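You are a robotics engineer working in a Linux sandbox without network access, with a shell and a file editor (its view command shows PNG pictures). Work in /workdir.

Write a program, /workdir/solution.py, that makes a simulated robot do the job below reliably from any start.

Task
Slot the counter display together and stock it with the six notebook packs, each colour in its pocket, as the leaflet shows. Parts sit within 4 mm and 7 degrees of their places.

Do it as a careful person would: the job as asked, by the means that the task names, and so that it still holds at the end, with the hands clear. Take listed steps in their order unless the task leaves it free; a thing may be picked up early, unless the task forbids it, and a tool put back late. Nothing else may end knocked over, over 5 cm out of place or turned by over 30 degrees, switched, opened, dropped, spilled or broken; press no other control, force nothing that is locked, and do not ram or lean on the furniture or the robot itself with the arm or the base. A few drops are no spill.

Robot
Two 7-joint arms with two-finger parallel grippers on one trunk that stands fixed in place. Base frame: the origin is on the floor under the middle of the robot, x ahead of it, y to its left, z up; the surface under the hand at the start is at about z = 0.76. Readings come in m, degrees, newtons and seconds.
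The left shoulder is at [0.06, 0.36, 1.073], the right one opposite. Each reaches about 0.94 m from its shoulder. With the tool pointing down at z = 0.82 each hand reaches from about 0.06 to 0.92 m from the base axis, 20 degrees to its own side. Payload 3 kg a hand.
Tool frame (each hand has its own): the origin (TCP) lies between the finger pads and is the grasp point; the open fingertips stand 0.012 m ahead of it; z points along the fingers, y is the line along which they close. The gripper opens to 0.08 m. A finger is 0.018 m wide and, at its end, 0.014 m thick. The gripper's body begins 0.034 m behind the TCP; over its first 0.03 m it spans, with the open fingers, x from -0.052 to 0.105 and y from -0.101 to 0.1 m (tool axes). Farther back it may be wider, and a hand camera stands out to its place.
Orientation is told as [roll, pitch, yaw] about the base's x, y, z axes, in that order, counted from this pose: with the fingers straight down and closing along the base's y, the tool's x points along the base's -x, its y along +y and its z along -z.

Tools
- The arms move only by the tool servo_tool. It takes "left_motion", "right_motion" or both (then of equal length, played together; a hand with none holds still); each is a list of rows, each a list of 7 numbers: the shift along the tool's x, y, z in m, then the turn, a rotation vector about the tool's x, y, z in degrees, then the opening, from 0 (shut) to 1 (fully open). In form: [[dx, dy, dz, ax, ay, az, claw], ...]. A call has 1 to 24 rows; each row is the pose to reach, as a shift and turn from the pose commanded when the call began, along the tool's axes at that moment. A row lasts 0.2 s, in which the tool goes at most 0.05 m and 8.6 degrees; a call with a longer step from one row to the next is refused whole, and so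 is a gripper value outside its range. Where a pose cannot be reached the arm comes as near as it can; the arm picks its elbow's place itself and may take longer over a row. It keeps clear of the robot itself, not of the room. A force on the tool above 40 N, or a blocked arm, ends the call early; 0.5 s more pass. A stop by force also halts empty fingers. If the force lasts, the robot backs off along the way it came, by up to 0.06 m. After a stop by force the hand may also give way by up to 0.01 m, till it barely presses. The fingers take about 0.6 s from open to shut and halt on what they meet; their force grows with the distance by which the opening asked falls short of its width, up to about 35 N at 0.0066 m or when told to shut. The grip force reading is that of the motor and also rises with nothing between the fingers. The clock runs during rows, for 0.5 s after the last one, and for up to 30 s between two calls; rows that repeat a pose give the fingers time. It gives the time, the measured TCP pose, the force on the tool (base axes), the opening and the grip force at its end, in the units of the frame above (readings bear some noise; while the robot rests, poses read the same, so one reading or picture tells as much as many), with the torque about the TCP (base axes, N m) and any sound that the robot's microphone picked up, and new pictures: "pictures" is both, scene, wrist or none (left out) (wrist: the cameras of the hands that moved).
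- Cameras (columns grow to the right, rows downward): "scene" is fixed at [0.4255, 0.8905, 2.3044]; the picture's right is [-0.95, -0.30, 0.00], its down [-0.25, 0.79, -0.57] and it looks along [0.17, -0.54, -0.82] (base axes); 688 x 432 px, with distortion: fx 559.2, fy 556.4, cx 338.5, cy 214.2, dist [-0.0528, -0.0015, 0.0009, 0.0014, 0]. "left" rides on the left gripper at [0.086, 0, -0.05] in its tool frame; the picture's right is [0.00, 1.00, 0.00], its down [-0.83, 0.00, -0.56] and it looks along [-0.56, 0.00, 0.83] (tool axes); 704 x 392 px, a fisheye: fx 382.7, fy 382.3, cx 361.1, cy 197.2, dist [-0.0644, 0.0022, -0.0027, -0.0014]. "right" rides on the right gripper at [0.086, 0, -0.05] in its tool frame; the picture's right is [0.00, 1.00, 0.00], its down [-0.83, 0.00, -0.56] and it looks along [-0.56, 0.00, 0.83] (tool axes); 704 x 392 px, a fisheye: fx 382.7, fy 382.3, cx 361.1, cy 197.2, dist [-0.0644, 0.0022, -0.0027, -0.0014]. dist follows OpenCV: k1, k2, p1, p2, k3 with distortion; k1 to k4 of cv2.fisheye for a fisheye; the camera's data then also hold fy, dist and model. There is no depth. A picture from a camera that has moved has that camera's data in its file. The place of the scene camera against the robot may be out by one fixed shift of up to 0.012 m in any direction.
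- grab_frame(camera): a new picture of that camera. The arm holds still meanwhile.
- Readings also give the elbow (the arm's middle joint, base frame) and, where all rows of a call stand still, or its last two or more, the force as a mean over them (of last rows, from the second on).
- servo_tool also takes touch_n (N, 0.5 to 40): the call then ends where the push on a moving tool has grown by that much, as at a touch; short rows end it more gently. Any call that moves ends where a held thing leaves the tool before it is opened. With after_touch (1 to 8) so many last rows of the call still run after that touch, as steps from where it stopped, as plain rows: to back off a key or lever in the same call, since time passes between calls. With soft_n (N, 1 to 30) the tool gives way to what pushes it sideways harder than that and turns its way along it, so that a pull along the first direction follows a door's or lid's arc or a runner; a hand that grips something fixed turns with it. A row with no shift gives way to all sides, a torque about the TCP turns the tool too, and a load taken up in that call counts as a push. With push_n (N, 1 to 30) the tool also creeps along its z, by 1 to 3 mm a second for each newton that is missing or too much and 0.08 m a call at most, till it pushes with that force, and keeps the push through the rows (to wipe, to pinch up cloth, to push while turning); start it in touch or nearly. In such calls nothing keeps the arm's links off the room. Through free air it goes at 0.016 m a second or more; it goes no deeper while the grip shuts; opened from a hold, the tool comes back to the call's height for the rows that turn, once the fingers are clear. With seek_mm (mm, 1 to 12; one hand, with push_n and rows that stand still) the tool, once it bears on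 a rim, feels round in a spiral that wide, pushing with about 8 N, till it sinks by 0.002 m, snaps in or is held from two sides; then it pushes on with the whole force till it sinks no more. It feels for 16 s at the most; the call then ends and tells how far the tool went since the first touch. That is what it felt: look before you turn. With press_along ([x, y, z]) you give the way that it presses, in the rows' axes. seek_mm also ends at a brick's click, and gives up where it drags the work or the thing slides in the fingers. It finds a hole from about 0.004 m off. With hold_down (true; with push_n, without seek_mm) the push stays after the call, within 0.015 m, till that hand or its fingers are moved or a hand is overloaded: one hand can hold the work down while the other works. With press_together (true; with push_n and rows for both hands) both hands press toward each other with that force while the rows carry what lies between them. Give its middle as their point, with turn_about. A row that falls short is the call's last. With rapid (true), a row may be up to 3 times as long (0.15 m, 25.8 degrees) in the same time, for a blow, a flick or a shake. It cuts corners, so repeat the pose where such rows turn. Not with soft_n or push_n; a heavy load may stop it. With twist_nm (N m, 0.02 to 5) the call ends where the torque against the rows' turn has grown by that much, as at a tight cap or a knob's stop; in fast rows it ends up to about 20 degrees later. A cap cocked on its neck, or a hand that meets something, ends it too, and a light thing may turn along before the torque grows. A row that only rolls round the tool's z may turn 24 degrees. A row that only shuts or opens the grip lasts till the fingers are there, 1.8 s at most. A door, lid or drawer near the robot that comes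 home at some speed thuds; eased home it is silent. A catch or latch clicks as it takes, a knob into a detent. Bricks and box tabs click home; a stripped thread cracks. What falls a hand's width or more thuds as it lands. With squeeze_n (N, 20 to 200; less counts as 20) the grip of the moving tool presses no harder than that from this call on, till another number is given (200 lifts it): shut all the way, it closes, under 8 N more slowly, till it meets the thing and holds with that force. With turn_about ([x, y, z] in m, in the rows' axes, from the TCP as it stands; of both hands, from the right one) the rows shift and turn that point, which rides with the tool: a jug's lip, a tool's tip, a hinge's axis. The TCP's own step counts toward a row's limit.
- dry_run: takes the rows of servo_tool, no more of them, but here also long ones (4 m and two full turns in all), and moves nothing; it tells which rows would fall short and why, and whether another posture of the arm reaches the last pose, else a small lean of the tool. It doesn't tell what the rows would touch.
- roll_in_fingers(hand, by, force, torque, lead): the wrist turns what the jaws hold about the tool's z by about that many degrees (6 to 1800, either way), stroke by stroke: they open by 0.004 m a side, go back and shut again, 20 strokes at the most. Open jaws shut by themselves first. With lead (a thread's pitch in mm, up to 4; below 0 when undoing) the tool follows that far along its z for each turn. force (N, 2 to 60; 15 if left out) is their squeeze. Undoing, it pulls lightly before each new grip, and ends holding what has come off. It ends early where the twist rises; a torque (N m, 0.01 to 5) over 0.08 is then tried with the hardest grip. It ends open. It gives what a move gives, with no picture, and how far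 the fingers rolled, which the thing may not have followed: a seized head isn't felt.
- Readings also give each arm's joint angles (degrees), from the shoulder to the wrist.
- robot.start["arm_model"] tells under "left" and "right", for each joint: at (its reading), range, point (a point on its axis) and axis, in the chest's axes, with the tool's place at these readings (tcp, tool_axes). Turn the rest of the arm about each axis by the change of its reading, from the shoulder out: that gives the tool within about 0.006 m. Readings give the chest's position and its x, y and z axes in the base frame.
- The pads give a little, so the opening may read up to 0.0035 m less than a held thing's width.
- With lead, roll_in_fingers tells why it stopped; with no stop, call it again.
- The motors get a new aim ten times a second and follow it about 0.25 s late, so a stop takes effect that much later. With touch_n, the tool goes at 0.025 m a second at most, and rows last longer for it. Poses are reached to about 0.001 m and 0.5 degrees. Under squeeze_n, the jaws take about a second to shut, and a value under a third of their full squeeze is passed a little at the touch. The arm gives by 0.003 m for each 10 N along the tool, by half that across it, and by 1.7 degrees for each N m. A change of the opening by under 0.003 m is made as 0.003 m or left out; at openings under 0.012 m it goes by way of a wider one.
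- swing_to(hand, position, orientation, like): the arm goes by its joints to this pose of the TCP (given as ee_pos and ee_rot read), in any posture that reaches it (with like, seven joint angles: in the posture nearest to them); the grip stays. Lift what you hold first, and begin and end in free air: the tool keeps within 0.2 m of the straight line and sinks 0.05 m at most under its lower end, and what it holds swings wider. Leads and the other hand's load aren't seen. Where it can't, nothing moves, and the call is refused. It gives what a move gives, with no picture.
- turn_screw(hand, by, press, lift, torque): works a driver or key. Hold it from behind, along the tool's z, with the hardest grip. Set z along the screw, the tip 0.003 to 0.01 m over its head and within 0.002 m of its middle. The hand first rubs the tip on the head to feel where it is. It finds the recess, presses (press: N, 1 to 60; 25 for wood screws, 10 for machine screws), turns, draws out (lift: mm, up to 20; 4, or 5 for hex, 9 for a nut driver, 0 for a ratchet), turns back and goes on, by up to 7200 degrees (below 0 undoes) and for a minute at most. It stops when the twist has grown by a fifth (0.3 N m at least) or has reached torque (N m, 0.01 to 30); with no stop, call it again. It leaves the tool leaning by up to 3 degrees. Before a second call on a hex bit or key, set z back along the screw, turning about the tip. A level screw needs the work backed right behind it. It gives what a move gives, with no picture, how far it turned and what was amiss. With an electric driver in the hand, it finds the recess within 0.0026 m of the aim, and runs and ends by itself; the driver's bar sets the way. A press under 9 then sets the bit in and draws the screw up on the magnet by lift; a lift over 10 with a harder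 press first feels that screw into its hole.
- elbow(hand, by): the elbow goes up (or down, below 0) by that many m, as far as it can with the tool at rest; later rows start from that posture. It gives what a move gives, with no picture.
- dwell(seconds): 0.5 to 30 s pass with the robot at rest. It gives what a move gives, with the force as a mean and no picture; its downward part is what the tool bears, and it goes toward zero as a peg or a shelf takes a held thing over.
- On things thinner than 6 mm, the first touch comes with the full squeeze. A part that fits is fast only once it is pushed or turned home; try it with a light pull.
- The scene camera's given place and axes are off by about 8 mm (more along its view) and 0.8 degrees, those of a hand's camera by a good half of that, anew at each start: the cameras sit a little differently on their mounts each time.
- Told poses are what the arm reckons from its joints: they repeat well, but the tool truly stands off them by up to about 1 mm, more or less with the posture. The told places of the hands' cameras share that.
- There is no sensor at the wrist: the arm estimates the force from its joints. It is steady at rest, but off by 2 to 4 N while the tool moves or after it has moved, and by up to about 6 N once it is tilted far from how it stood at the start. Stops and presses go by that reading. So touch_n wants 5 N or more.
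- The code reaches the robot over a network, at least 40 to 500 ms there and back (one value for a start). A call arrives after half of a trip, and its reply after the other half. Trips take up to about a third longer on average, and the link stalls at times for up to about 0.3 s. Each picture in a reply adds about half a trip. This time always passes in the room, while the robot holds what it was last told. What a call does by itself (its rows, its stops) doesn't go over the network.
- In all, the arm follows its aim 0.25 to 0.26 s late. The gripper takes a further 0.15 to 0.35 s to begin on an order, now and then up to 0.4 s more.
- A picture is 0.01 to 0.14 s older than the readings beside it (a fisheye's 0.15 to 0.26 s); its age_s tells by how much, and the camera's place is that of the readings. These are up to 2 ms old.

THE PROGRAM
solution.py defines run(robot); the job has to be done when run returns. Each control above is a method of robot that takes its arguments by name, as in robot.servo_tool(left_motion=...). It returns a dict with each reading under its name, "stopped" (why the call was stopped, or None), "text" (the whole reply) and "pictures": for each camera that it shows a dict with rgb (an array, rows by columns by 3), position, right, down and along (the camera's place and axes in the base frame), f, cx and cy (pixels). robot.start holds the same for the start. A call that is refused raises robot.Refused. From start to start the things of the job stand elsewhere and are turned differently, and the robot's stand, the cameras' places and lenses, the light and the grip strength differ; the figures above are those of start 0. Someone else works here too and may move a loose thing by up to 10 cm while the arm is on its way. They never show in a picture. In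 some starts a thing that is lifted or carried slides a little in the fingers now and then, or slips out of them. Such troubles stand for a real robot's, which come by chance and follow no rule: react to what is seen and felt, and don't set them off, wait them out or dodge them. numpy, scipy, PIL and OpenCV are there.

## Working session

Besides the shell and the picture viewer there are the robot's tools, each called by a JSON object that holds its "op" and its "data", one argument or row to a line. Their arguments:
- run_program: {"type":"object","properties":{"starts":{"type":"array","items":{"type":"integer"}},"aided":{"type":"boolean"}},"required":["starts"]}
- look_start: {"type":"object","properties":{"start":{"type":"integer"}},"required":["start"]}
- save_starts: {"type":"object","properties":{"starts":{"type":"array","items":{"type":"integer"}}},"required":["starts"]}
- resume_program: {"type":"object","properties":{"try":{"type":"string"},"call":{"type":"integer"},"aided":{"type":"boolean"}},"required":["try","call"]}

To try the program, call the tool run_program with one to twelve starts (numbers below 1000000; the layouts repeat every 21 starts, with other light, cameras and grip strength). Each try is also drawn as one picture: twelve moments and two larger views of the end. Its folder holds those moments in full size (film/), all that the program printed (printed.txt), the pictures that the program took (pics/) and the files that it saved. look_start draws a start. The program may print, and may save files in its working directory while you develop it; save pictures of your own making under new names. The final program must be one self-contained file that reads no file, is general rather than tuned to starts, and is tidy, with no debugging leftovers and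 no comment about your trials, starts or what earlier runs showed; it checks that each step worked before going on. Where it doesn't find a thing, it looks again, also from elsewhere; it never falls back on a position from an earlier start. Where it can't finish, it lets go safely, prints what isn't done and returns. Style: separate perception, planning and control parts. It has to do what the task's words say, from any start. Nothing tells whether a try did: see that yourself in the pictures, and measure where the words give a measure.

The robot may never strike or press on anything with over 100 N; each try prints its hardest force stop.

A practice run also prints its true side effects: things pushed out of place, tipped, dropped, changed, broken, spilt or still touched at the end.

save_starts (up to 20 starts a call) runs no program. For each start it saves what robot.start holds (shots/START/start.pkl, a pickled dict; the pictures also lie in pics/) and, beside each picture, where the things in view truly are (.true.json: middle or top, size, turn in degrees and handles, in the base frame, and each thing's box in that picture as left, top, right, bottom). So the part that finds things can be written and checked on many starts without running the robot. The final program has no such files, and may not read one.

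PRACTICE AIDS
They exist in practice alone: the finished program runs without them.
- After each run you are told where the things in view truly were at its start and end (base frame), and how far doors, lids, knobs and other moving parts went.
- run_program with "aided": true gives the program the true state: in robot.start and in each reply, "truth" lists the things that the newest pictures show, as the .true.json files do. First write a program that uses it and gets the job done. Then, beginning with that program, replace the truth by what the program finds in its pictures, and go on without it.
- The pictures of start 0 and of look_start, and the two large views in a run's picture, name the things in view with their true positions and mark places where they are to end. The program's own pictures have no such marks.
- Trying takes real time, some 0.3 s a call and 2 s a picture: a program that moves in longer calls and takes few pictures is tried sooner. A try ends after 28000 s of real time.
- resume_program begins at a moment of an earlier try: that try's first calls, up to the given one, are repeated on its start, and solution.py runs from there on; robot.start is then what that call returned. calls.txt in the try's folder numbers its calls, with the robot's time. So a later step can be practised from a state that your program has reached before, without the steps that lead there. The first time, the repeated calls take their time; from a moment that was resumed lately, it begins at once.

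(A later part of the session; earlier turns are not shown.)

```bash
cd /workdir; cat src/e_job.py | head -400
```

```text
# ======================================================================================
# JOB
# ======================================================================================

REST = {hand: tool_pose((0.38, 0.57 * SIDE[hand], 1.06)) for hand in HANDS}
SURVEYS = (
    (("left", (0.4, 0.22, 1.12), 0, 0), ("left", (0.6, 0.25, 1.12), 0, 0),
     ("right", (0.4, -0.2, 1.12), 0, 0), ("right", (0.62, -0.2, 1.13), -25, 0),
     ("right", (0.74, -0.4, 1.13), 10, -10)),
    (("left", (0.42, 0.45, 1.15), -50, 0), ("left", (0.66, 0.3, 1.15), -90, 0),
     ("left", (0.42, 0.15, 1.15), 30, 0), ("right", (0.42, -0.15, 1.15), -30, 0),
     ("right", (0.45, -0.5, 1.15), 40, 0), ("right", (0.72, -0.2, 1.15), -40, -10)),
)
ATTEMPTS = 7
OFFSETS = np.array([(0, 0, 0), (0, -1, 0), (0, 1.2, 0), (1, 0, 0), (-1, 0, 0), (0, -1.8, 0), (0, 2, 0)]) / 1000    # of the tries at a place
SEATED = 0.007                                  # a part this near to its floor is past all narrows


class Handling:
    """Moves the hands among the things on the table: looks, takes, hands over and puts down."""

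    def __init__(self, robot):
        self.arms, self.table = Arms(robot), Table()
        self.held = {}                  # hand: the grasp that it has made

    # ---- Moving and looking

    def view(self, hand):
        arms = self.arms
        return View(arms.picture(hand), hand, self.table.mounts[hand],
                    {h: arms.tool(h) for h in HANDS}, {h: arms.opening(h) for h in HANDS})

    def movers(self, hand):
        return hand_movers(self.arms.opening(hand), self.held.get(hand))

    def hand_at(self, hand):
        """The hand and its load, where they are now."""
        bodies = self.movers(hand)
        move_bodies(bodies, self.arms.aim[hand])
        return bodies

    def loaded_hand(self, hand):
        return self.hand_at(hand) if hand in self.held else []

    def go(self, hand, goal, make_way=True):
        """Takes a hand and its load along a free route; an idle hand in the way goes to rest first."""
        other = OTHER[hand]
        path, room = route(hand, self.arms.aim[hand], goal, self.movers(hand), self.table.scene() + self.loaded_hand(other))
        if room < -0.002:
            raise Trouble(f"there is no free way for the {hand} hand")
        if make_way and other not in self.held:
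            if clearance(self.movers(hand), path, self.hand_at(other), 0.08).min() < 0.065:
                self.rest(other)
        self.arms.travel(hand, path)

    def rest(self, hand, afresh=False):
        with suppress(FellShort):
            self.go(hand, REST[hand], make_way=False)
        if afresh or self.arms.wound_up(hand):
            self.arms.unwind(hand, REST[hand])

    def lower(self, hand, distance, newtons=8.0, narrows=()):
        """Goes down that far, gently at first, at last and past the narrows, which are given as depths.
        Returns how much of the way is left."""
        start = self.arms.tool(hand)[2, 3]
        self.arms.probe(hand, np.outer(cautious_steps(distance, [0.003, *narrows, distance - 0.003]), -EZ), newtons)
        return distance - (start - self.arms.tool(hand)[2, 3])

    def look_from(self, hand, tool):
        self.arms.set_opening(hand, FULL_OPENING)
        with suppress(FellShort):
            self.go(hand, tool)
        return self.view(hand)

    def lookout(self, hand, target, bearings, **options):
        """Where an empty hand can see the target from. Its bearings count toward the other side."""
        return plan_lookout(hand, target, [-SIDE[hand] * bearing for bearing in bearings],
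                            self.table.scene(), self.loaded_hand(OTHER[hand]), **options)

    def look_at(self, hand, target, bearings, **options):
        tool = self.lookout(hand, target, bearings, **options)
        if tool is None:
            raise Trouble(f"the {hand} hand finds no place to look from")
        return self.look_from(hand, tool)

    def look_round(self, target):
        """Views of the table round the target, from high up and from one side after another."""
        near = "left" if target[1] > 0 else "right"
        for hand, bearing in ((near, 130), (near, 65), (near, 0), (OTHER[near], 50), (OTHER[near], 105), (near, -55)):
            tool = self.lookout(hand, np.array([*target[:2], TABLE_Z + 0.03]), (bearing, bearing - 20, bearing + 20),
                                distances=(0.38, 0.44, 0.5), slants=((65, 0), (52, 0)))
            if tool is not None and hand not in self.held:
                if OTHER[hand] not in self.held:
                    self.rest(OTHER[hand])
                yield self.look_from(hand, tool)

    def survey(self):
        views = []
        for hand in HANDS:
            self.arms.straight(hand, raised(self.arms.aim[hand], 1.12 - self.arms.aim[hand][2, 3]))
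        for stations in SURVEYS:
            for hand in HANDS:
                self.arms.straight(OTHER[hand], raised(REST[OTHER[hand]], 0.06), 0.045)
                for _, position, yaw, pitch in (station for station in stations if station[0] == hand):
                    self.arms.straight(hand, tool_pose(position, yaw, pitch), 0.045)
                    views.append(self.view(hand))
            missing = self.table.read(views)
            if missing is None:
                return
        raise Trouble(f"the {missing} was not found")

    def locate(self, body, views, span=0.012):
        """Makes sure of the place of the body and its group from these views, or else from further ones."""
        group = self.table.group_of(body)
        if self.table.confirm(views, group, span, [body for hand in self.held for body in self.hand_at(hand)[2:]]):
            return
        if group in self.table.loose:
            self.search_for(body)
            return
        views = []
        for view in self.look_round(group[0].middle):
            views.append(view)
            if self.table.find_again(views, group):
                return
        raise Trouble(f"the {group[0].name} is lost")

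    def search_for(self, part):
        """Looks for a part that is not where it was: round that place first, then farther off."""
        self.table.lose(part)
        views = []
        for shift in ((0, 0, 0), (-0.12, 0.14, 0), (-0.12, -0.14, 0), (0.16, 0, 0)):
            target, views = part.middle + shift, views[:2]
            for count, view in enumerate(self.look_round(target), 1):
                views.append(view)
                if count == 4 and self.table.find_lost(views, part, target):
                    return
            if len(views) > 1 and self.table.find_lost(views, part, target):
                return
        raise Trouble(f"the {part.name} is lost")

    # ---- Taking and putting down

    def take(self, plan, name):
        """Grips a part. The plan gives the grasp, with its part, for things as they stand now."""
        for _ in range(6):
            grasp = plan()
            if grasp is None:
                raise Trouble(f"the {name} cannot be gripped where it is")
            hand, part, tool = grasp.hand, grasp.part, as_gripped(grasp.part) @ grasp.grip
            views = [self.look_from(hand, within_reach(hand, backed_off(tool, STAND_OFF)))]
            stand_off = self.arms.aim[hand]
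            self.locate(part, views)
            distance, angle = gap_between(tool, as_gripped(part) @ grasp.grip)
            if distance > 0.008 or angle > 5 or self.arms.aim[hand] is not stand_off:
                continue
            if part in self.table.racked and not self.table.measure_racked(views, part):
                self.search_for(part)
            elif ways_to_take(part, [grasp], self.table.scene(), least=0.0) and self.close_on(grasp, as_gripped(part)):
                return hand
        raise Trouble(f"the {name} could not be gripped")

    def close_on(self, grasp, place):
        """Goes in from the stand-off, rights the part to that pose, and grips. Fingers that take a thin
        part by its edges first feel for what it lies on."""
        arms, hand, part, tool = self.arms, grasp.hand, grasp.part, place @ grasp.grip
        lean = ((part.pose - place) @ backed_off(grasp.grip, grasp.depth - FINGER_TIP))[:3, 3]
        steps = cautious_steps(grasp.depth + WAY_IN, [WAY_IN])
        part.snags.append(grasp.first_grip)
        arms.set_opening(hand, grasp.gape)
        arms.straight(hand, pose(lean) @ backed_off(tool, grasp.depth + WAY_IN), 0.015)
        if not arms.probe(hand, np.outer(steps, tool[:3, 2]) - np.outer(np.clip((steps - WAY_IN) / 0.009 - 0.4, 0, 1), lean)):
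            part.pose = place
            arms.settle(hand, tool, np.zeros(3), 0.0006)
            if grasp.depth < PLATE and arms.probe(hand, np.outer(np.arange(1, 6) * 0.001, tool[:3, 2]), 6):
                arms.straight(hand, backed_off(arms.aim[hand], 0.0004))
            asked, squeeze = hold_for(part, grasp)
            arms.set_opening(hand, asked, squeeze)
            if max(asked + 0.002, grasp.width - 0.003) < arms.opening(hand) < grasp.width + 0.003:
                self.held[hand] = grasp
                arms.gripping.add(hand)
                part.snags.pop()
                return True
            arms.set_opening(hand, grasp.gape)
        arms.straight(hand, within_reach(hand, backed_off(tool, STAND_OFF)), 0.015)
        return False

    def lift_out(self, hand):
        """A post that leans is wedged in its stand, and so it is set upright first."""
        arms, part = self.arms, self.held[hand].part
        part.homes.append(part.pose)
        self.table.remove(part)
        tool = within_reach(hand, stood_up(part.pose) @ inverse(part.pose) @ arms.aim[hand])
        part.pose = stood_up(part.pose)
        lifted = within_reach(hand, pose(way_out(part, tool, self.movers(hand), self.table.scene())) @ tool)
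        arms.travel(hand, leg(hand, arms.aim[hand], tool, 0.003, 1.2) + [tool] + leg(hand, tool, lifted, 0.008))

    def let_go(self, hand):
        hold = self.held.pop(hand)
        self.arms.gripping.discard(hand)
        self.arms.set_opening(hand, hold.gape)
        with suppress(FellShort):
            self.arms.straight(hand, within_reach(hand, backed_off(self.arms.aim[hand], hold.depth + 0.018)), 0.012)

    def hand_over(self, giver, goal):
        """The other hand takes the part over, with a grasp that suits the goal or leads to one that does."""
        hold, taker = self.held[giver], OTHER[giver]
        part = hold.part
        takers, scene = [grasp for grasp, _ in goal.ways(all_grasps(part.kind))], self.table.scene()
        meeting = next(itertools.chain(meetings(hold, takers, scene), relays(hold, takers, scene)), None)
        if meeting is None:
            raise Trouble(f"the {part.name} cannot be handed over")
        grasp, place = meeting
        self.rest(taker)
        self.go(giver, place @ hold.grip)
        for _ in range(3):
            part.pose = self.arms.tool(giver) @ inverse(hold.flat_grip)
            views = [self.look_from(taker, backed_off(part.pose @ grasp.grip, STAND_OFF)), self.view(giver)]
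            before = part.pose
            if not self.table.measure_offered(views, part, self.arms.tool(giver)):
                raise Trouble(f"the {part.name} is not to be seen in the fingers")
            hold.grip = inverse(part.pose) @ self.arms.tool(giver)
            if gap_between(before @ grasp.grip, part.pose @ grasp.grip)[0] < 0.008 and self.close_on(grasp, part.pose):
                self.let_go(giver)
                self.rest(giver)
                return
        raise Trouble(f"the {part.name} could not be handed over")

    def pick(self, part, goal):
        """Gets the part into a hand in a way that suits the goal. Returns that hand and the part's pose there."""
        table = self.table
        for _ in range(5):
            if not self.held:
                if [part] in table.loose and plan_pick(part, table.scene(), goal) is None:
                    self.nudge(part, lambda moved, others: plan_pick(moved, others, goal))
                self.lift_out(self.take(lambda: plan_pick(part, table.scene(), goal), part.name))
            (hand, hold), = self.held.items()
            for _, place in goal.ways([hold], least=0.0):
                return hand, place
            stops = (place for stop in plan_stops(part, goal, table.scene()) for _, place in stop.ways([hold], least=0.0))
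            place = next(stops, None)
            if place is None:
                self.hand_over(hand, goal)
            else:
                self.put_down(hand, place)
        raise Trouble(f"the {part.name} is held the wrong way")

    def put_down(self, hand, place):
        hold = self.held[hand]
        self.go(hand, raised(place @ hold.grip, 0.035))
        self.lower(hand, 0.037)
        hold.part.pose = max((place @ turn for turn in turns_of(hold.part)), key=lambda turned: turned[2, 2].round(2))
        self.table.loose.append([hold.part])
        self.let_go(hand)

    def put_aside(self, hand):
        """Puts what the hand holds on a free spot of the table, the way up that it is held."""
        hold = self.held[hand]
        held = self.arms.aim[hand] @ inverse(hold.grip)
        place = plan_aside(hold, held, self.table.scene())
        if place is None:
            raise Trouble(f"there is no room to put the {hold.part.name} down")
        self.put_down(hand, place)

    def free_hands(self):
        """After a step that went wrong: notes what has left the fingers, and takes empty hands into free air."""
        arms, table = self.arms, self.table
        for hand, hold in list(self.held.items()):
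            if hold.part in table.scene():
                self.let_go(hand)
            elif not arms.holds(hand):
                del self.held[hand]
                arms.gripping.discard(hand)
                if not self.held:
                    hold.part.pose = arms.tool(hand) @ inverse(hold.grip)
                    table.lose(hold.part)
        for hand in HANDS:
            if hand not in self.held:
                with suppress(FellShort):
                    for tool in (backed_off(arms.aim[hand], 0.04), raised(backed_off(arms.aim[hand], 0.04), 0.03)):
                        if tool[2, 3] < REST[hand][2, 3] + 0.1:
                            arms.straight(hand, within_reach(hand, tool), 0.015)

    # ---- Sliding things over the table

    def overlook(self, body):
        """A view of the whole of a thing on the table, from the nearer hand."""
        return self.look_at("left" if body.middle[1] > 0 else "right", body.middle, (25, 50, 0, 75),
                            distances=(0.3, 0.35, 0.4, 0.46), slants=((62, 0), (50, 0)))

    def hover(self, tools):
        """Brings shut hands over these poses. Two hands need their plain postures to come close together."""
        for hand in HANDS:
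            if hand not in tools or len(tools) > 1:
                self.rest(hand, afresh=hand in tools)
        for hand, tool in tools.items():
            self.arms.set_opening(hand, 0)
            self.go(hand, raised(tool, 0.05), make_way=False)

    def rise_and_see(self, hands, body, place):
        """Lifts the hands off a thing that they were to slide to that place, and sees how far it came."""
        aim, group, start = self.arms.aim, self.table.group_of(body), body.pose
        self.arms.follow({hand: [raised(aim[hand], lift) for lift in (0.01, 0.04, 0.07)] for hand in hands})
        aim.update({hand: self.arms.tool(hand) for hand in hands})
        place_bodies(group, place)
        views = [self.overlook(body)]
        self.table.track(views, group, start)
        self.locate(body, views)

    def drag(self, body, hand, tools, newtons):
        """Draws a thing over the table with shut fingertips on its top."""
        arms = self.arms
        self.hover({hand: tools[0]})
        arms.straight(hand, raised(tools[0], 0.008))
        touched = self.lower(hand, 0.016, 6) > 0.001
        start = arms.tool(hand)
        if touched:
            arms.draw(hand, [tool[:3, 3] - tools[0][:3, 3] for tool in tools], newtons)
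        shift = pose((arms.tool(hand) - start)[:3, 3] * (1, 1, 0))
        self.rise_and_see([hand], body, come_to_rest(body.shape, shift @ body.pose))

    def nudge(self, part, handy):
        """Draws a part to a place where it is handy. Tells whether there was a way to."""
        plan = plan_nudge(part, self.table.scene(), handy)
        if plan is not None:
            self.drag(part, *plan, 6)
        return plan is not None


class Job(Handling):
    """The leaflet's steps, and what has to be made ready for them."""

    def __init__(self, robot):
        super().__init__(robot)
        self.steps = leaflet()
        self.site, self.homes = None, {}

    # ---- Making room

    def frame_at_site(self):
        return [Body("plinth", self.site), *self.table.display[1:],
                *(Body(step.name, self.site @ step.place) for step in self.steps_left()
                  if step.name == "panel" or step.name in BOARD_HEIGHT)]

    def clear_away(self, zone):
        """Sets aside the risers that stand in the zone, or where they could not be gripped later."""
        table, frame, left = self.table, self.frame_at_site(), []

        def fine(riser, others):
            place = next(step.place for step in self.steps if step.name == riser.kind)
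            pocket = Goal(riser, self.site @ place, frame, POCKETED[riser.kind])
            return room_for(riser, riser.pose, zone)[0] >= 0.02 and plan_grasp(riser, others + frame, pocket) is not None

        def goals_for(riser):
            others = table.scene(without=[riser])
            low, high = sorted(rack[0].pose[1, 3] for rack in table.racks[:2])
            spots = table_spots(riser.middle, (low - 0.115, high + 0.25))
            rooms = room_for(riser, spots, [*others, *frame, *zone])
            for margin, (spot, room) in itertools.product((0.05, 0.025), zip(spots, rooms)):
                if room >= margin and fine(Body(riser.kind, spot), others):
                    yield Goal(riser, spot, others)

        for _ in range(12):
            risers = [part for part, in table.loose if "riser" in part.kind and part not in left
                      and not fine(part, table.scene(without=[part, *table.display]))]
            if not risers:
                return
            free = [riser for riser in risers if plan_grasp(riser, table.scene())]
            riser = max(free or risers, key=lambda body: body.middle[2])
            if not free and riser.pose[2, 2] > 0.99 and self.nudge(riser, functools.partial(plan_grasp, least=0.008)):
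                continue
            goals = itertools.tee(itertools.islice(goals_for(riser), 40))
            goal = next(itertools.chain((goal for goal in goals[0] if plan_grasp(riser, table.scene(), goal)), goals[1]), None)
            if goal is not None:
                self.put_down(*self.pick(riser, goal))
            elif room_for(riser, riser.pose, zone)[0] >= 0.005:
                left.append(riser)
            else:
                raise Trouble(f"there is no room for the {riser.name}")
        raise Trouble("the risers could not be set aside")

    def bring_plinth(self):
        """Turns the plinth to face the robot, and slides it to where both hands reach all of it."""
        table, plinth = self.table, self.table.display[0]
        self.site = plan_site(plinth, table.racked)
        for attempt in range(14):
            slack = 1 + attempt // 9
            facing = abs(turn_to(plinth.pose, self.site)) < slack * SITE_TURN
            goal = self.site if facing else pose(-TURNING_ROOM * EX) @ self.site
            distance = gap_between(plinth.pose, goal)[0]
            if facing and distance < slack * SITE_SHIFT:
                self.site = plinth.pose
                return
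            self.clear_away(swept_by(plinth, goal))
            if attempt == 0:
                self.locate(plinth, [self.overlook(plinth)])
            if distance > (0.1 if facing else 0.035) or not self.carry_plinth(goal):
                self.drag_plinth(goal)
        raise Trouble("the plinth could not be brought within reach")
```

```bash
cd /workdir; cat src/e_job.py | tail -n +401; cat src/d_control.py
```

```text
    def drag_plinth(self, goal):
        display = self.table.display
        plan = plan_drag(display[0], goal, self.table.scene(without=display))
        if plan is None:
            raise Trouble("no hand gets at the plinth")
        self.drag(display[0], *plan, 16)

    def carry_plinth(self, goal):
        """Takes the plinth some way between both hands, with risers set aside for them. Tells whether there was a way."""
        arms, table, plinth = self.arms, self.table, self.table.display[0]
        plan = plan_carry(plinth, goal, table.racked)
        if plan is None:
            return False
        paths, place = plan
        if any(len(free_run(hand, path, table.scene(without=[plinth]))) < len(path) for hand, path in paths.items()):
            hands = [body for path in paths.values() for tool in path for body in hand_bodies(tool, 0)]
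            self.clear_away(swept_by(plinth, goal) + hands)
        self.hover({hand: path[0] for hand, path in paths.items()})
        down = {hand: [raised(path[0], lift) for lift in np.linspace(0.045, 0, 10)] for hand, path in paths.items()}
        if not arms.follow(down, touch_n=10):
            arms.follow(paths)
        self.rise_and_see(HANDS, plinth, place)
        return True

    def calibrate(self):
        plinth, views = self.table.display[0], []
        for hand in HANDS:
            for bearing, distance in ((0, 0.24), (85, 0.3), (160, 0.24), (60, 0.2)):
                views.append(self.look_at(hand, plinth.middle, (bearing, bearing - 20, bearing + 20),
                                          distances=distance + np.array([0, 0.04, 0.08, 0.14]), slants=((60, 0),)))
        self.locate(plinth, views)
        if self.table.calibrate(views, [self.table.display]) < 0.75:
            raise Trouble("the cameras do not agree on the plinth")
        self.table.slack = 0.0005

    def fixtures(self, rack):
        """The things round a rack that cannot be set aside."""
        return [body for group in (self.table.display, *self.table.racks) if group is not rack for body in group]

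    def slide_rack(self, rack, place):
        """Slides a rack over the table by one of the parts in it."""
        self.clear_away([Body(rack[0].kind, place)])
        hand = self.take(lambda: plan_handle(rack, place, self.table.scene(without=rack)), rack[0].name)
        motion = place @ inverse(rack[0].pose)
        self.arms.follow({hand: leg(hand, self.arms.aim[hand], motion @ self.arms.aim[hand], 0.005, 2)})
        self.let_go(hand)
        self.rise_and_see([hand], rack[0], place)

    def pull_rack(self, rack):
        place = plan_pull(rack, self.homes.setdefault(rack[0], rack[0].pose), self.fixtures(rack))
        if place is not None:
            self.slide_rack(rack, place)

    def return_racks(self):
        """A rack goes back as soon as its far parts are out."""
        for rack in self.table.racks[:2]:
            home = self.homes.get(rack[0], rack[0].pose)
            if rack[1:] and gap_between(rack[0].pose, home)[0] > 0.03 and all_handy(rack, home, self.fixtures(rack)):
                self.slide_rack(rack, home)

    # ---- Fitting a part

    def goal_for(self, part, step):
        table = self.table
        return Goal(part, table.display[0].pose @ step.place, table.scene(), POCKETED.get(part.kind, 0.0))

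    def grasp_for(self, part, step, scene=None):
        return plan_grasp(part, scene or self.table.scene(), self.goal_for(part, step))

    def choose(self, step):
        """The handiest part for the step; of the panels, the foremost."""
        parts = [part for part in self.table.scene(without=self.table.display) if part.name == step.name]
        return min(parts, key=lambda part: (part.kind != "panel" and cost_of(self.grasp_for(part, step)), part.middle[0]))

    def make_handy(self, step):
        """Makes room round a part that has no plain grasp, or draws its rack nearer. The near post
        is the handle of the stand, and so it waits till the far one is in reach."""
        table, part = self.table, step.part
        group = table.group_of(part)
        if group in table.loose:
            if plan_pick(part, table.scene(), self.goal_for(part, step)) is None:
                self.clear_away([Body("reach", pose(part.middle), Shape().block(0.2, 0.2, 0.1, -0.1))])
            return
        for wanted in group[1:] if part.kind == "post" else [part]:
            if self.grasp_for(wanted, step) is None:
                grasp = self.grasp_for(wanted, step, [*table.display, *table.racked])
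                if grasp is None:
                    self.pull_rack(group)
                else:
                    self.clear_away(hand_bodies(wanted.pose @ grasp.grip, FULL_OPENING))

    def height_over(self, hand, place):
        """How high the held part is over that place on the plinth."""
        return (self.arms.tool(hand) - self.table.display[0].pose @ place @ self.held[hand].grip)[2, 3]

    def carry_over(self, hand, place, lift):
        return self.table.display[0].pose @ raised(place, lift) @ self.held[hand].grip

    def measure_hold(self, hand, watcher):
        """Measures how the part sits in the fingers and where the display stands, from the holding
        hand's view and the other's."""
        hold, views, tool = self.held[hand], [self.view(hand), watcher], self.arms.tool(hand)
        hold.part.pose = tool @ inverse(hold.flat_grip)
        self.locate(self.table.display[0], views, 0.004)
        if not self.table.measure_held(views, hold.part, tool):
            raise Trouble(f"the {hold.part.name} is not to be seen in the fingers")
        hold.grip = inverse(hold.part.pose) @ tool

    def align(self, hand, place, lift):
        """Brings the held part that high over its place, till the pictures show it there."""
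        part = self.held[hand].part
        foot = np.outer((-0.5, 0.5), part.shape.size * EX)
        for _ in range(3):
            self.measure_hold(hand, self.view(OTHER[hand]))
            goal = self.table.display[0].pose @ raised(place, lift)
            miss = np.abs(apply(goal, foot) - apply(part.pose, foot))[:, :2].max()
            self.arms.settle(hand, goal @ self.held[hand].grip, apply(inverse(self.held[hand].grip), foot[1]))
            if miss < 0.0012:
                return

    def insert(self, hand, place):
        """Brings the held part into its place, as far down as the fingers have room. Returns how
        far it has yet to slide."""
        table, hold = self.table, self.held[hand]
        part, plinth = hold.part, table.display[0]
        entering = entering_pose(part.kind, place, hand)
        low = lift_for([Body(part.kind, np.eye(4))], plinth.pose @ entering, table.display, 0.004)
        low += 0.003 * (part.kind == "post")
        high = low + 0.04
        self.go(hand, self.carry_over(hand, entering, high))
        bearings = {"panel": (70, 55, 85), "post": (100, 115, 85)}.get(part.kind, (45, 30, 60))
        watcher = self.look_at(OTHER[hand], apply(plinth.pose @ entering, (0, 0, low + 0.02)), bearings)
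        for attempt in range(1 if part.kind == "header" else 4):
            offset = OFFSETS[part.misses % len(OFFSETS)]
            self.measure_hold(hand, self.view(OTHER[hand]) if attempt else watcher)
            self.arms.straight(hand, self.carry_over(hand, entering, max(low, self.height_over(hand, entering))))
            descent = leg(hand, self.arms.aim[hand], self.carry_over(hand, entering, low), 0.0033)
            if self.arms.follow({hand: descent}, touch_n=8):
                if part.kind == "post":
                    self.note_length(hand, entering)
            else:
                self.align(hand, pose(offset) @ entering, low)
                drop = max(lift_for(hand_movers(opening), self.carry_over(hand, place, 0), table.display, 0.0015)
                           for opening in (hold.width, hold.gape))
                if drop > POCKETED.get(part.kind, 0.0) + GUIDED.get(part.kind, 0.004):
                    raise Trouble(f"the {part.name} has slid in the fingers")
                if part.kind == "panel":
                    self.slot_in(hand, entering, place)
                elif part.kind == "post":
                    self.plug_in(hand, entering, place)
                elif part.kind in POCKETED:
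                    self.slide_in(hand, place, drop, offset)
                elif part.kind in BOARD_HEIGHT:
                    self.work_in(hand, place, drop)
                elif self.hang_in(hand, place):
                    return drop
                if part.kind != "header" and self.height_over(hand, place) < max(drop + 0.003, SEATED):
                    return drop
            part.misses += 1
            self.arms.straight(hand, raised(self.arms.aim[hand], high - self.height_over(hand, entering)), 0.01)
        raise Trouble(f"the {part.name} does not go in")

    def hang_in(self, hand, place):
        """Lowers the header into the posts. Tells whether it is in both: where it misses one, it turns in the fingers."""
        self.lower(hand, self.height_over(hand, place) + 0.0035)
        self.measure_hold(hand, self.view(OTHER[hand]))
        feet = apply(inverse(self.table.display[0].pose @ place) @ self.held[hand].part.pose, np.outer(HOLE_X, EX))
        return feet[:, 2].max() < POST_SLOT / 2

    def work_in(self, hand, place, drop):
        """Lowers the held part into its place. Where it catches, it is wiggled under a light push."""
        part = self.held[hand].part
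        for _ in range(4):
            height = self.height_over(hand, place)
            self.lower(hand, height - (drop or -0.0035), 8, [height - NOTCH_ENTRY] * (part.kind in BOARD_HEIGHT))
            height = self.height_over(hand, place)
            if height < max(drop + 0.003, SEATED):
                return
            self.arms.wiggle(hand, raised(self.table.display[0].pose @ place, height), 0.002)
            if not max(drop + 0.003, SEATED) < self.height_over(hand, place) < height - 0.002:
                return

    def slide_in(self, hand, place, drop, offset):
        """A pocket's back wall is higher than its front: the part keeps off that wall till it is
        past its top, and then goes down close along it."""
        arms = self.arms
        if self.lower(hand, min(0.011, self.height_over(hand, place) - drop)) < 0.002:
            shift = self.table.display[0].pose[:3, :3] @ (0.002 * EY - offset)
            arms.follow({hand: [pose(shift) @ arms.aim[hand]] * 2})
            if self.height_over(hand, place) > drop + 0.001:
                self.work_in(hand, place, drop)

    def slot_in(self, hand, entering, place):
        """A panel's back corner finds the slot first; then its foot follows and is levelled."""
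        arms, across = self.arms, self.table.display[0].pose[:3, 0]
        grip, deep = self.held[hand].grip, SLOT_DEPTH - 0.012
        for width in (0, 0.003, 0.0045):
            if self.height_over(hand, entering) > deep + 0.003:
                if width:
                    sweep = [across * width * share - 0.001 * EZ for share in np.sin(np.linspace(0, 2 * np.pi, 21))]
                    arms.follow({hand: [pose(shift) @ arms.aim[hand] for shift in sweep]})
                self.lower(hand, self.height_over(hand, entering) - deep, 6)
        if self.height_over(hand, entering) <= deep + 0.003:
            level = arms.aim[hand] @ inverse(entering @ grip) @ place @ grip
            arms.follow({hand: leg(hand, arms.aim[hand], level, 0.002, 0.8)})
            self.lower(hand, self.height_over(hand, place) + 0.0035)

    def note_length(self, hand, entering):
        """A leaning post that touches the rim of its hole shows how far it reaches out of the
        fingers. Returns by how much that was misjudged."""
        hold, error = self.held[hand], self.height_over(hand, entering) - (SLOT_DEPTH - 0.0015)
        hold.grip = raised(hold.grip, error)
        return abs(error)

    def plug_in(self, hand, entering, place):
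        """A post's lowest corner dips into the hole and is led into that corner of it; then the
        post is set upright and goes down."""
        arms, way = self.arms, self.table.display[0].pose[:3, :3] @ post_corner(hand)
        if self.lower(hand, self.height_over(hand, entering) - 0.012, 6) > 0.001:
            if self.note_length(hand, entering) > 0.006:
                return
            slope = np.tan(np.radians(POST_LEAN))
            shifts = np.outer(np.linspace(0, POST_INSET + 0.0035, 8), way - slope * EZ) + 0.0003 * EZ
            arms.follow({hand: [pose(shift) @ arms.aim[hand] for shift in shifts]})
            if self.lower(hand, self.height_over(hand, entering) - 0.0125, 6) > 0.0015:
                return
        upright = self.carry_over(hand, place, self.height_over(hand, entering))
        arms.follow({hand: leg(hand, arms.aim[hand], upright, 0.005, 1.2)})
        self.lower(hand, self.height_over(hand, place) + 0.0035)

    def release(self, hand, place, drop):
        """Lets the part go in its place. Where it has a way to slide yet, the fingers guide it."""
        hold = self.held[hand]
        hold.part.pose = self.table.display[0].pose @ place
        self.table.display.append(hold.part)
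        if drop:
            self.arms.set_opening(hand, hold.width + 0.003)
        self.let_go(hand)
        self.arms.set_opening(hand, FULL_OPENING)

    def check(self, step, views):
        """Measures where the step's part has come to stand on the display."""
        self.locate(self.table.display[0], views, 0.004)
        if not (self.table.measure_fitted(views, step.part) and self.table.sits(step.part, step.place)):
            self.table.lose(step.part)
            raise Trouble(f"the {step.name} does not sit in its place")

    def true_up(self, step):
        """Looks at a post from its side and from the front. If it leans, sets it upright between the fingers."""
        arms, table, post = self.arms, self.table, step.part
        hands = [hand for hand in HANDS if hand not in self.held]
        hand = max(hands, key=lambda hand: -SIDE[hand] * step.place[0, 3])
        for attempt in range(3):
            self.check(step, [self.look_at(hand, post.middle + 0.07 * EZ, (bearing, bearing - 15, bearing + 15))
                              for bearing in (100, 15)])
            place = table.display[0].pose @ step.place
            grasp = plan_true_up(post, place, table.scene(without=[post]), hands) if leans(post) else None
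            if grasp is None or attempt == 2:
                break
            hand, tool = grasp.hand, place @ grasp.grip
            self.go(hand, backed_off(tool, STAND_OFF))
            arms.set_opening(hand, grasp.gape)
            if not arms.probe(hand, np.outer(cautious_steps(STAND_OFF, [STAND_OFF]), tool[:3, 2])):
                for opening in (POST_SIDE + 0.008, POST_SIDE + 0.002, grasp.gape):
                    arms.set_opening(hand, opening)
                post.pose = turned_like(post, place)
            arms.straight(hand, backed_off(tool, STAND_OFF), 0.012)
        if leans(post):
            raise Trouble("a post leans")
        post.pose = turned_like(post, place)

    def fit(self, step):
        if [step] != self.steps_left()[:1]:
            return
        if step.part is None:
            step.part = self.choose(step)
        for hand in HANDS:
            if hand in self.held and self.held[hand].part is not step.part:
                self.put_aside(hand)
            if hand not in self.held and self.arms.wound_up(hand):
                self.rest(hand)
        if step.name == "header":
            for hand in self.held:
                self.rest(hand)
            for post in (step for step in self.steps if step.name == "post"):
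                self.true_up(post)
        if not self.held:
            self.make_handy(step)
        hand, place = self.pick(step.part, self.goal_for(step.part, step))
        place = inverse(self.table.display[0].pose) @ place
        self.release(hand, place, self.insert(hand, place))
        self.check(step, [self.view(hand), self.view(OTHER[hand])])

    # ---- The whole job

    def steps_left(self):
        return [step for step in self.steps if step.part not in self.table.display]

    def recover(self, afresh):
        """Brings hands and beliefs back in order after a step that went wrong; afresh, also the postures."""
        table = self.table
        self.free_hands()
        for hand in HANDS:
            if afresh:
                self.rest(hand, afresh)
        for hand, hold in list(self.held.items()):
            if hold.part not in [step.part for step in self.steps]:
                self.put_aside(hand)
        for part in list(table.lost):
            steps = [step for step in self.steps_left() if step.name == part.name]
            part.homes += [table.display[0].pose @ step.place for step in steps]
            self.search_for(part)
            for step in steps:
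                if table.sits(part, step.place):
                    for other in steps:
                        other.part = part if other is step else None
                    table.remove(part)
                    table.display.append(part)

    def persist(self, action, *arguments):
        """Does one thing, with fresh attempts where it goes wrong."""
        fell_short = False
        for attempt in range(ATTEMPTS):
            try:
                if attempt:
                    self.recover(fell_short)
                return action(*arguments)
            except Trouble as trouble:
                if attempt == ATTEMPTS - 1:
                    raise
                print(f"Trying again: {trouble}.")
                fell_short = isinstance(trouble, FellShort)

    def work(self):
        for action in (self.survey, self.bring_plinth, self.calibrate):
            self.persist(action)
        while self.steps_left():
            self.persist(self.fit, self.steps_left()[0])
            self.persist(self.return_racks)

    def finish(self):
        """Puts down what is still held, and takes the hands clear."""
        with suppress(Trouble):
            self.free_hands()
        for hand in HANDS:
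            with suppress(Trouble):
                if hand in self.held:
                    self.put_aside(hand)
                self.rest(hand)


def run(robot):
    job = Job(robot)
    try:
        job.work()
        print("The display is built and stocked.")
    except Trouble as trouble:
        print(f"Giving up: {trouble}. Not in place: {', '.join(step.name for step in job.steps_left())}.")
    job.finish()


# ======================================================================================
# CONTROL
# ======================================================================================

GIVE = 0.0004                                   # of an arm, for each newton
PLAIN_POSTURE = [30, -30, 0, 140, 0, 65, 30]


class Trouble(Exception):
    """A step did not go as planned."""


class FellShort(Trouble):
    """A hand came only near to its goal."""


class Arms:
    """Moves the arms through poses of the base frame, and keeps their latest readings."""

    ROWS = 22

    def __init__(self, robot):
        self.robot, self.state = robot, robot.start
        self.aim = {hand: self.tool(hand) for hand in HANDS}
        self.claw = {hand: min(1.0, self.opening(hand) / FULL_OPENING) for hand in HANDS}
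        self.gripping = set()

    def call(self, control, **arguments):
        try:
            return getattr(self.robot, control)(**arguments)
        except self.robot.Refused as refusal:
            raise Trouble(f"the robot refused: {refusal}") from refusal

    def tool(self, hand):
        roll, pitch, yaw = self.state[f"{hand}_ee_rot"]
        return pose(self.state[f"{hand}_ee_pos"], yaw, pitch, roll) @ DOWN

    def opening(self, hand):
        return self.state[f"{hand}_gripper_width"]

    def force(self, hand):
        return np.array(self.state[f"{hand}_contact_force"])

    def holds(self, hand):
        """Whether something keeps the fingers wider apart than they were told."""
        return self.opening(hand) > self.claw[hand] * FULL_OPENING + 0.0018

    def picture(self, hand):
        return self.call("grab_frame", camera=hand)["pictures"][hand]

    def play(self, pieces, **options):
        motions = {f"{hand}_motion": [[*pose_step(inverse(self.aim[hand]) @ tool).tolist(), self.claw[hand]]
                                      for tool in piece] for hand, piece in pieces.items()}
        self.state = self.call("servo_tool", **motions, **options)
        for hand, piece in pieces.items():
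            self.aim[hand] = self.tool(hand) if self.state["stopped"] else piece[-1]

    def follow(self, paths, **options):
        """Takes each hand through its poses, one row each. Returns why it stopped early, if so."""
        for first in range(0, max(map(len, paths.values())), self.ROWS):
            self.play({hand: path[first:first + self.ROWS] for hand, path in paths.items()}, **options)
            for hand in self.gripping:
                if not self.holds(hand):
                    raise Trouble(f"the {hand} hand has lost what it held")
            if self.state["stopped"]:
                return self.state["stopped"]
        return None

    def travel(self, hand, path):
        """A move through free air."""
        stopped = self.follow({hand: path})
        distance, angle = gap_between(self.tool(hand), path[-1])
        if not stopped and (distance > 0.002 or angle > 1):
            self.aim[hand] = self.tool(hand)
            stopped = self.follow({hand: leg(hand, self.aim[hand], path[-1]) + path[-1:]})
            distance, angle = gap_between(self.tool(hand), path[-1])
        if stopped:
            raise Trouble(f"the {hand} hand was {stopped}")
        if distance > 0.008 or angle > 3:
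            self.aim[hand] = self.tool(hand)
            raise FellShort(f"the {hand} hand fell short of its goal")
        self.aim[hand] = blend(self.aim[hand], self.tool(hand), 0.3)

    def straight(self, hand, goal, step=0.03):
        self.travel(hand, leg(hand, self.aim[hand], goal, step))

    def wound_up(self, hand):
        """Whether the elbow has wandered off to one side."""
        return not -80 < self.state[f"{hand}_joint angles"][2] < 25

    def unwind(self, hand, tool):
        """Takes up the plain posture for this pose; the hand may swing wide meanwhile."""
        turn = Rotation.from_matrix((tool @ DOWN)[:3, :3]).as_euler("xyz", degrees=True)
        self.state = self.call("swing_to", hand=hand, position=tool[:3, 3].tolist(), orientation=turn.tolist(),
                               like=PLAIN_POSTURE)
        self.aim[hand] = self.tool(hand) if self.state["stopped"] else tool

    def settle(self, hand, goal, point, tolerance=0.0003):
        """Goes to the pose, then trims it till a point of the tool's frame reads as in place."""
        self.straight(hand, goal, 0.015)
        for _ in range(3):
            miss = apply(goal, point) - apply(self.tool(hand), point)
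            if np.linalg.norm(miss) < tolerance:
                break
            self.follow({hand: [pose(0.8 * miss) @ self.aim[hand]] * 2})

    def probe(self, hand, shifts, newtons=8.0):
        """Moves through shifts from the present aim till the tool touches. Tells whether it did."""
        return self.follow({hand: [pose(shift) @ self.aim[hand] for shift in shifts]}, touch_n=newtons) is not None

    def wiggle(self, hand, frame, width):
        """Presses down lightly while the tool sways along and about the axes of a level frame."""
        phases = np.linspace(0, 2 * np.pi, self.ROWS + 1)[1:]
        sways = [pose((0.5 * width * np.sin(3 * phase), width * np.sin(2 * phase), 0), 200 * width * np.sin(3 * phase))
                 for phase in phases]
        self.follow({hand: [frame @ sway @ inverse(frame) @ self.aim[hand] for sway in sways]},
                    push_n=7, press_along=(-self.aim[hand][2, :3]).tolist())
        self.aim[hand] = raised(self.tool(hand), -GIVE * max(0, self.force(hand)[2]))

    def draw(self, hand, shifts, newtons):
        """Presses down on what the hand touches while it makes these shifts."""
        path = [pose(shift) @ self.aim[hand] for shift in shifts]
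        self.follow({hand: path[:1] * 2 + path}, push_n=newtons, press_along=(-self.aim[hand][2, :3]).tolist())
        self.aim[hand] = self.tool(hand)

    def set_opening(self, hand, width, squeeze=200):
        claw = float(np.clip(width / FULL_OPENING, 0, 1))
        if claw != self.claw[hand]:
            self.claw[hand] = claw
            self.play({hand: [self.aim[hand]] * 2}, squeeze_n=squeeze)
```

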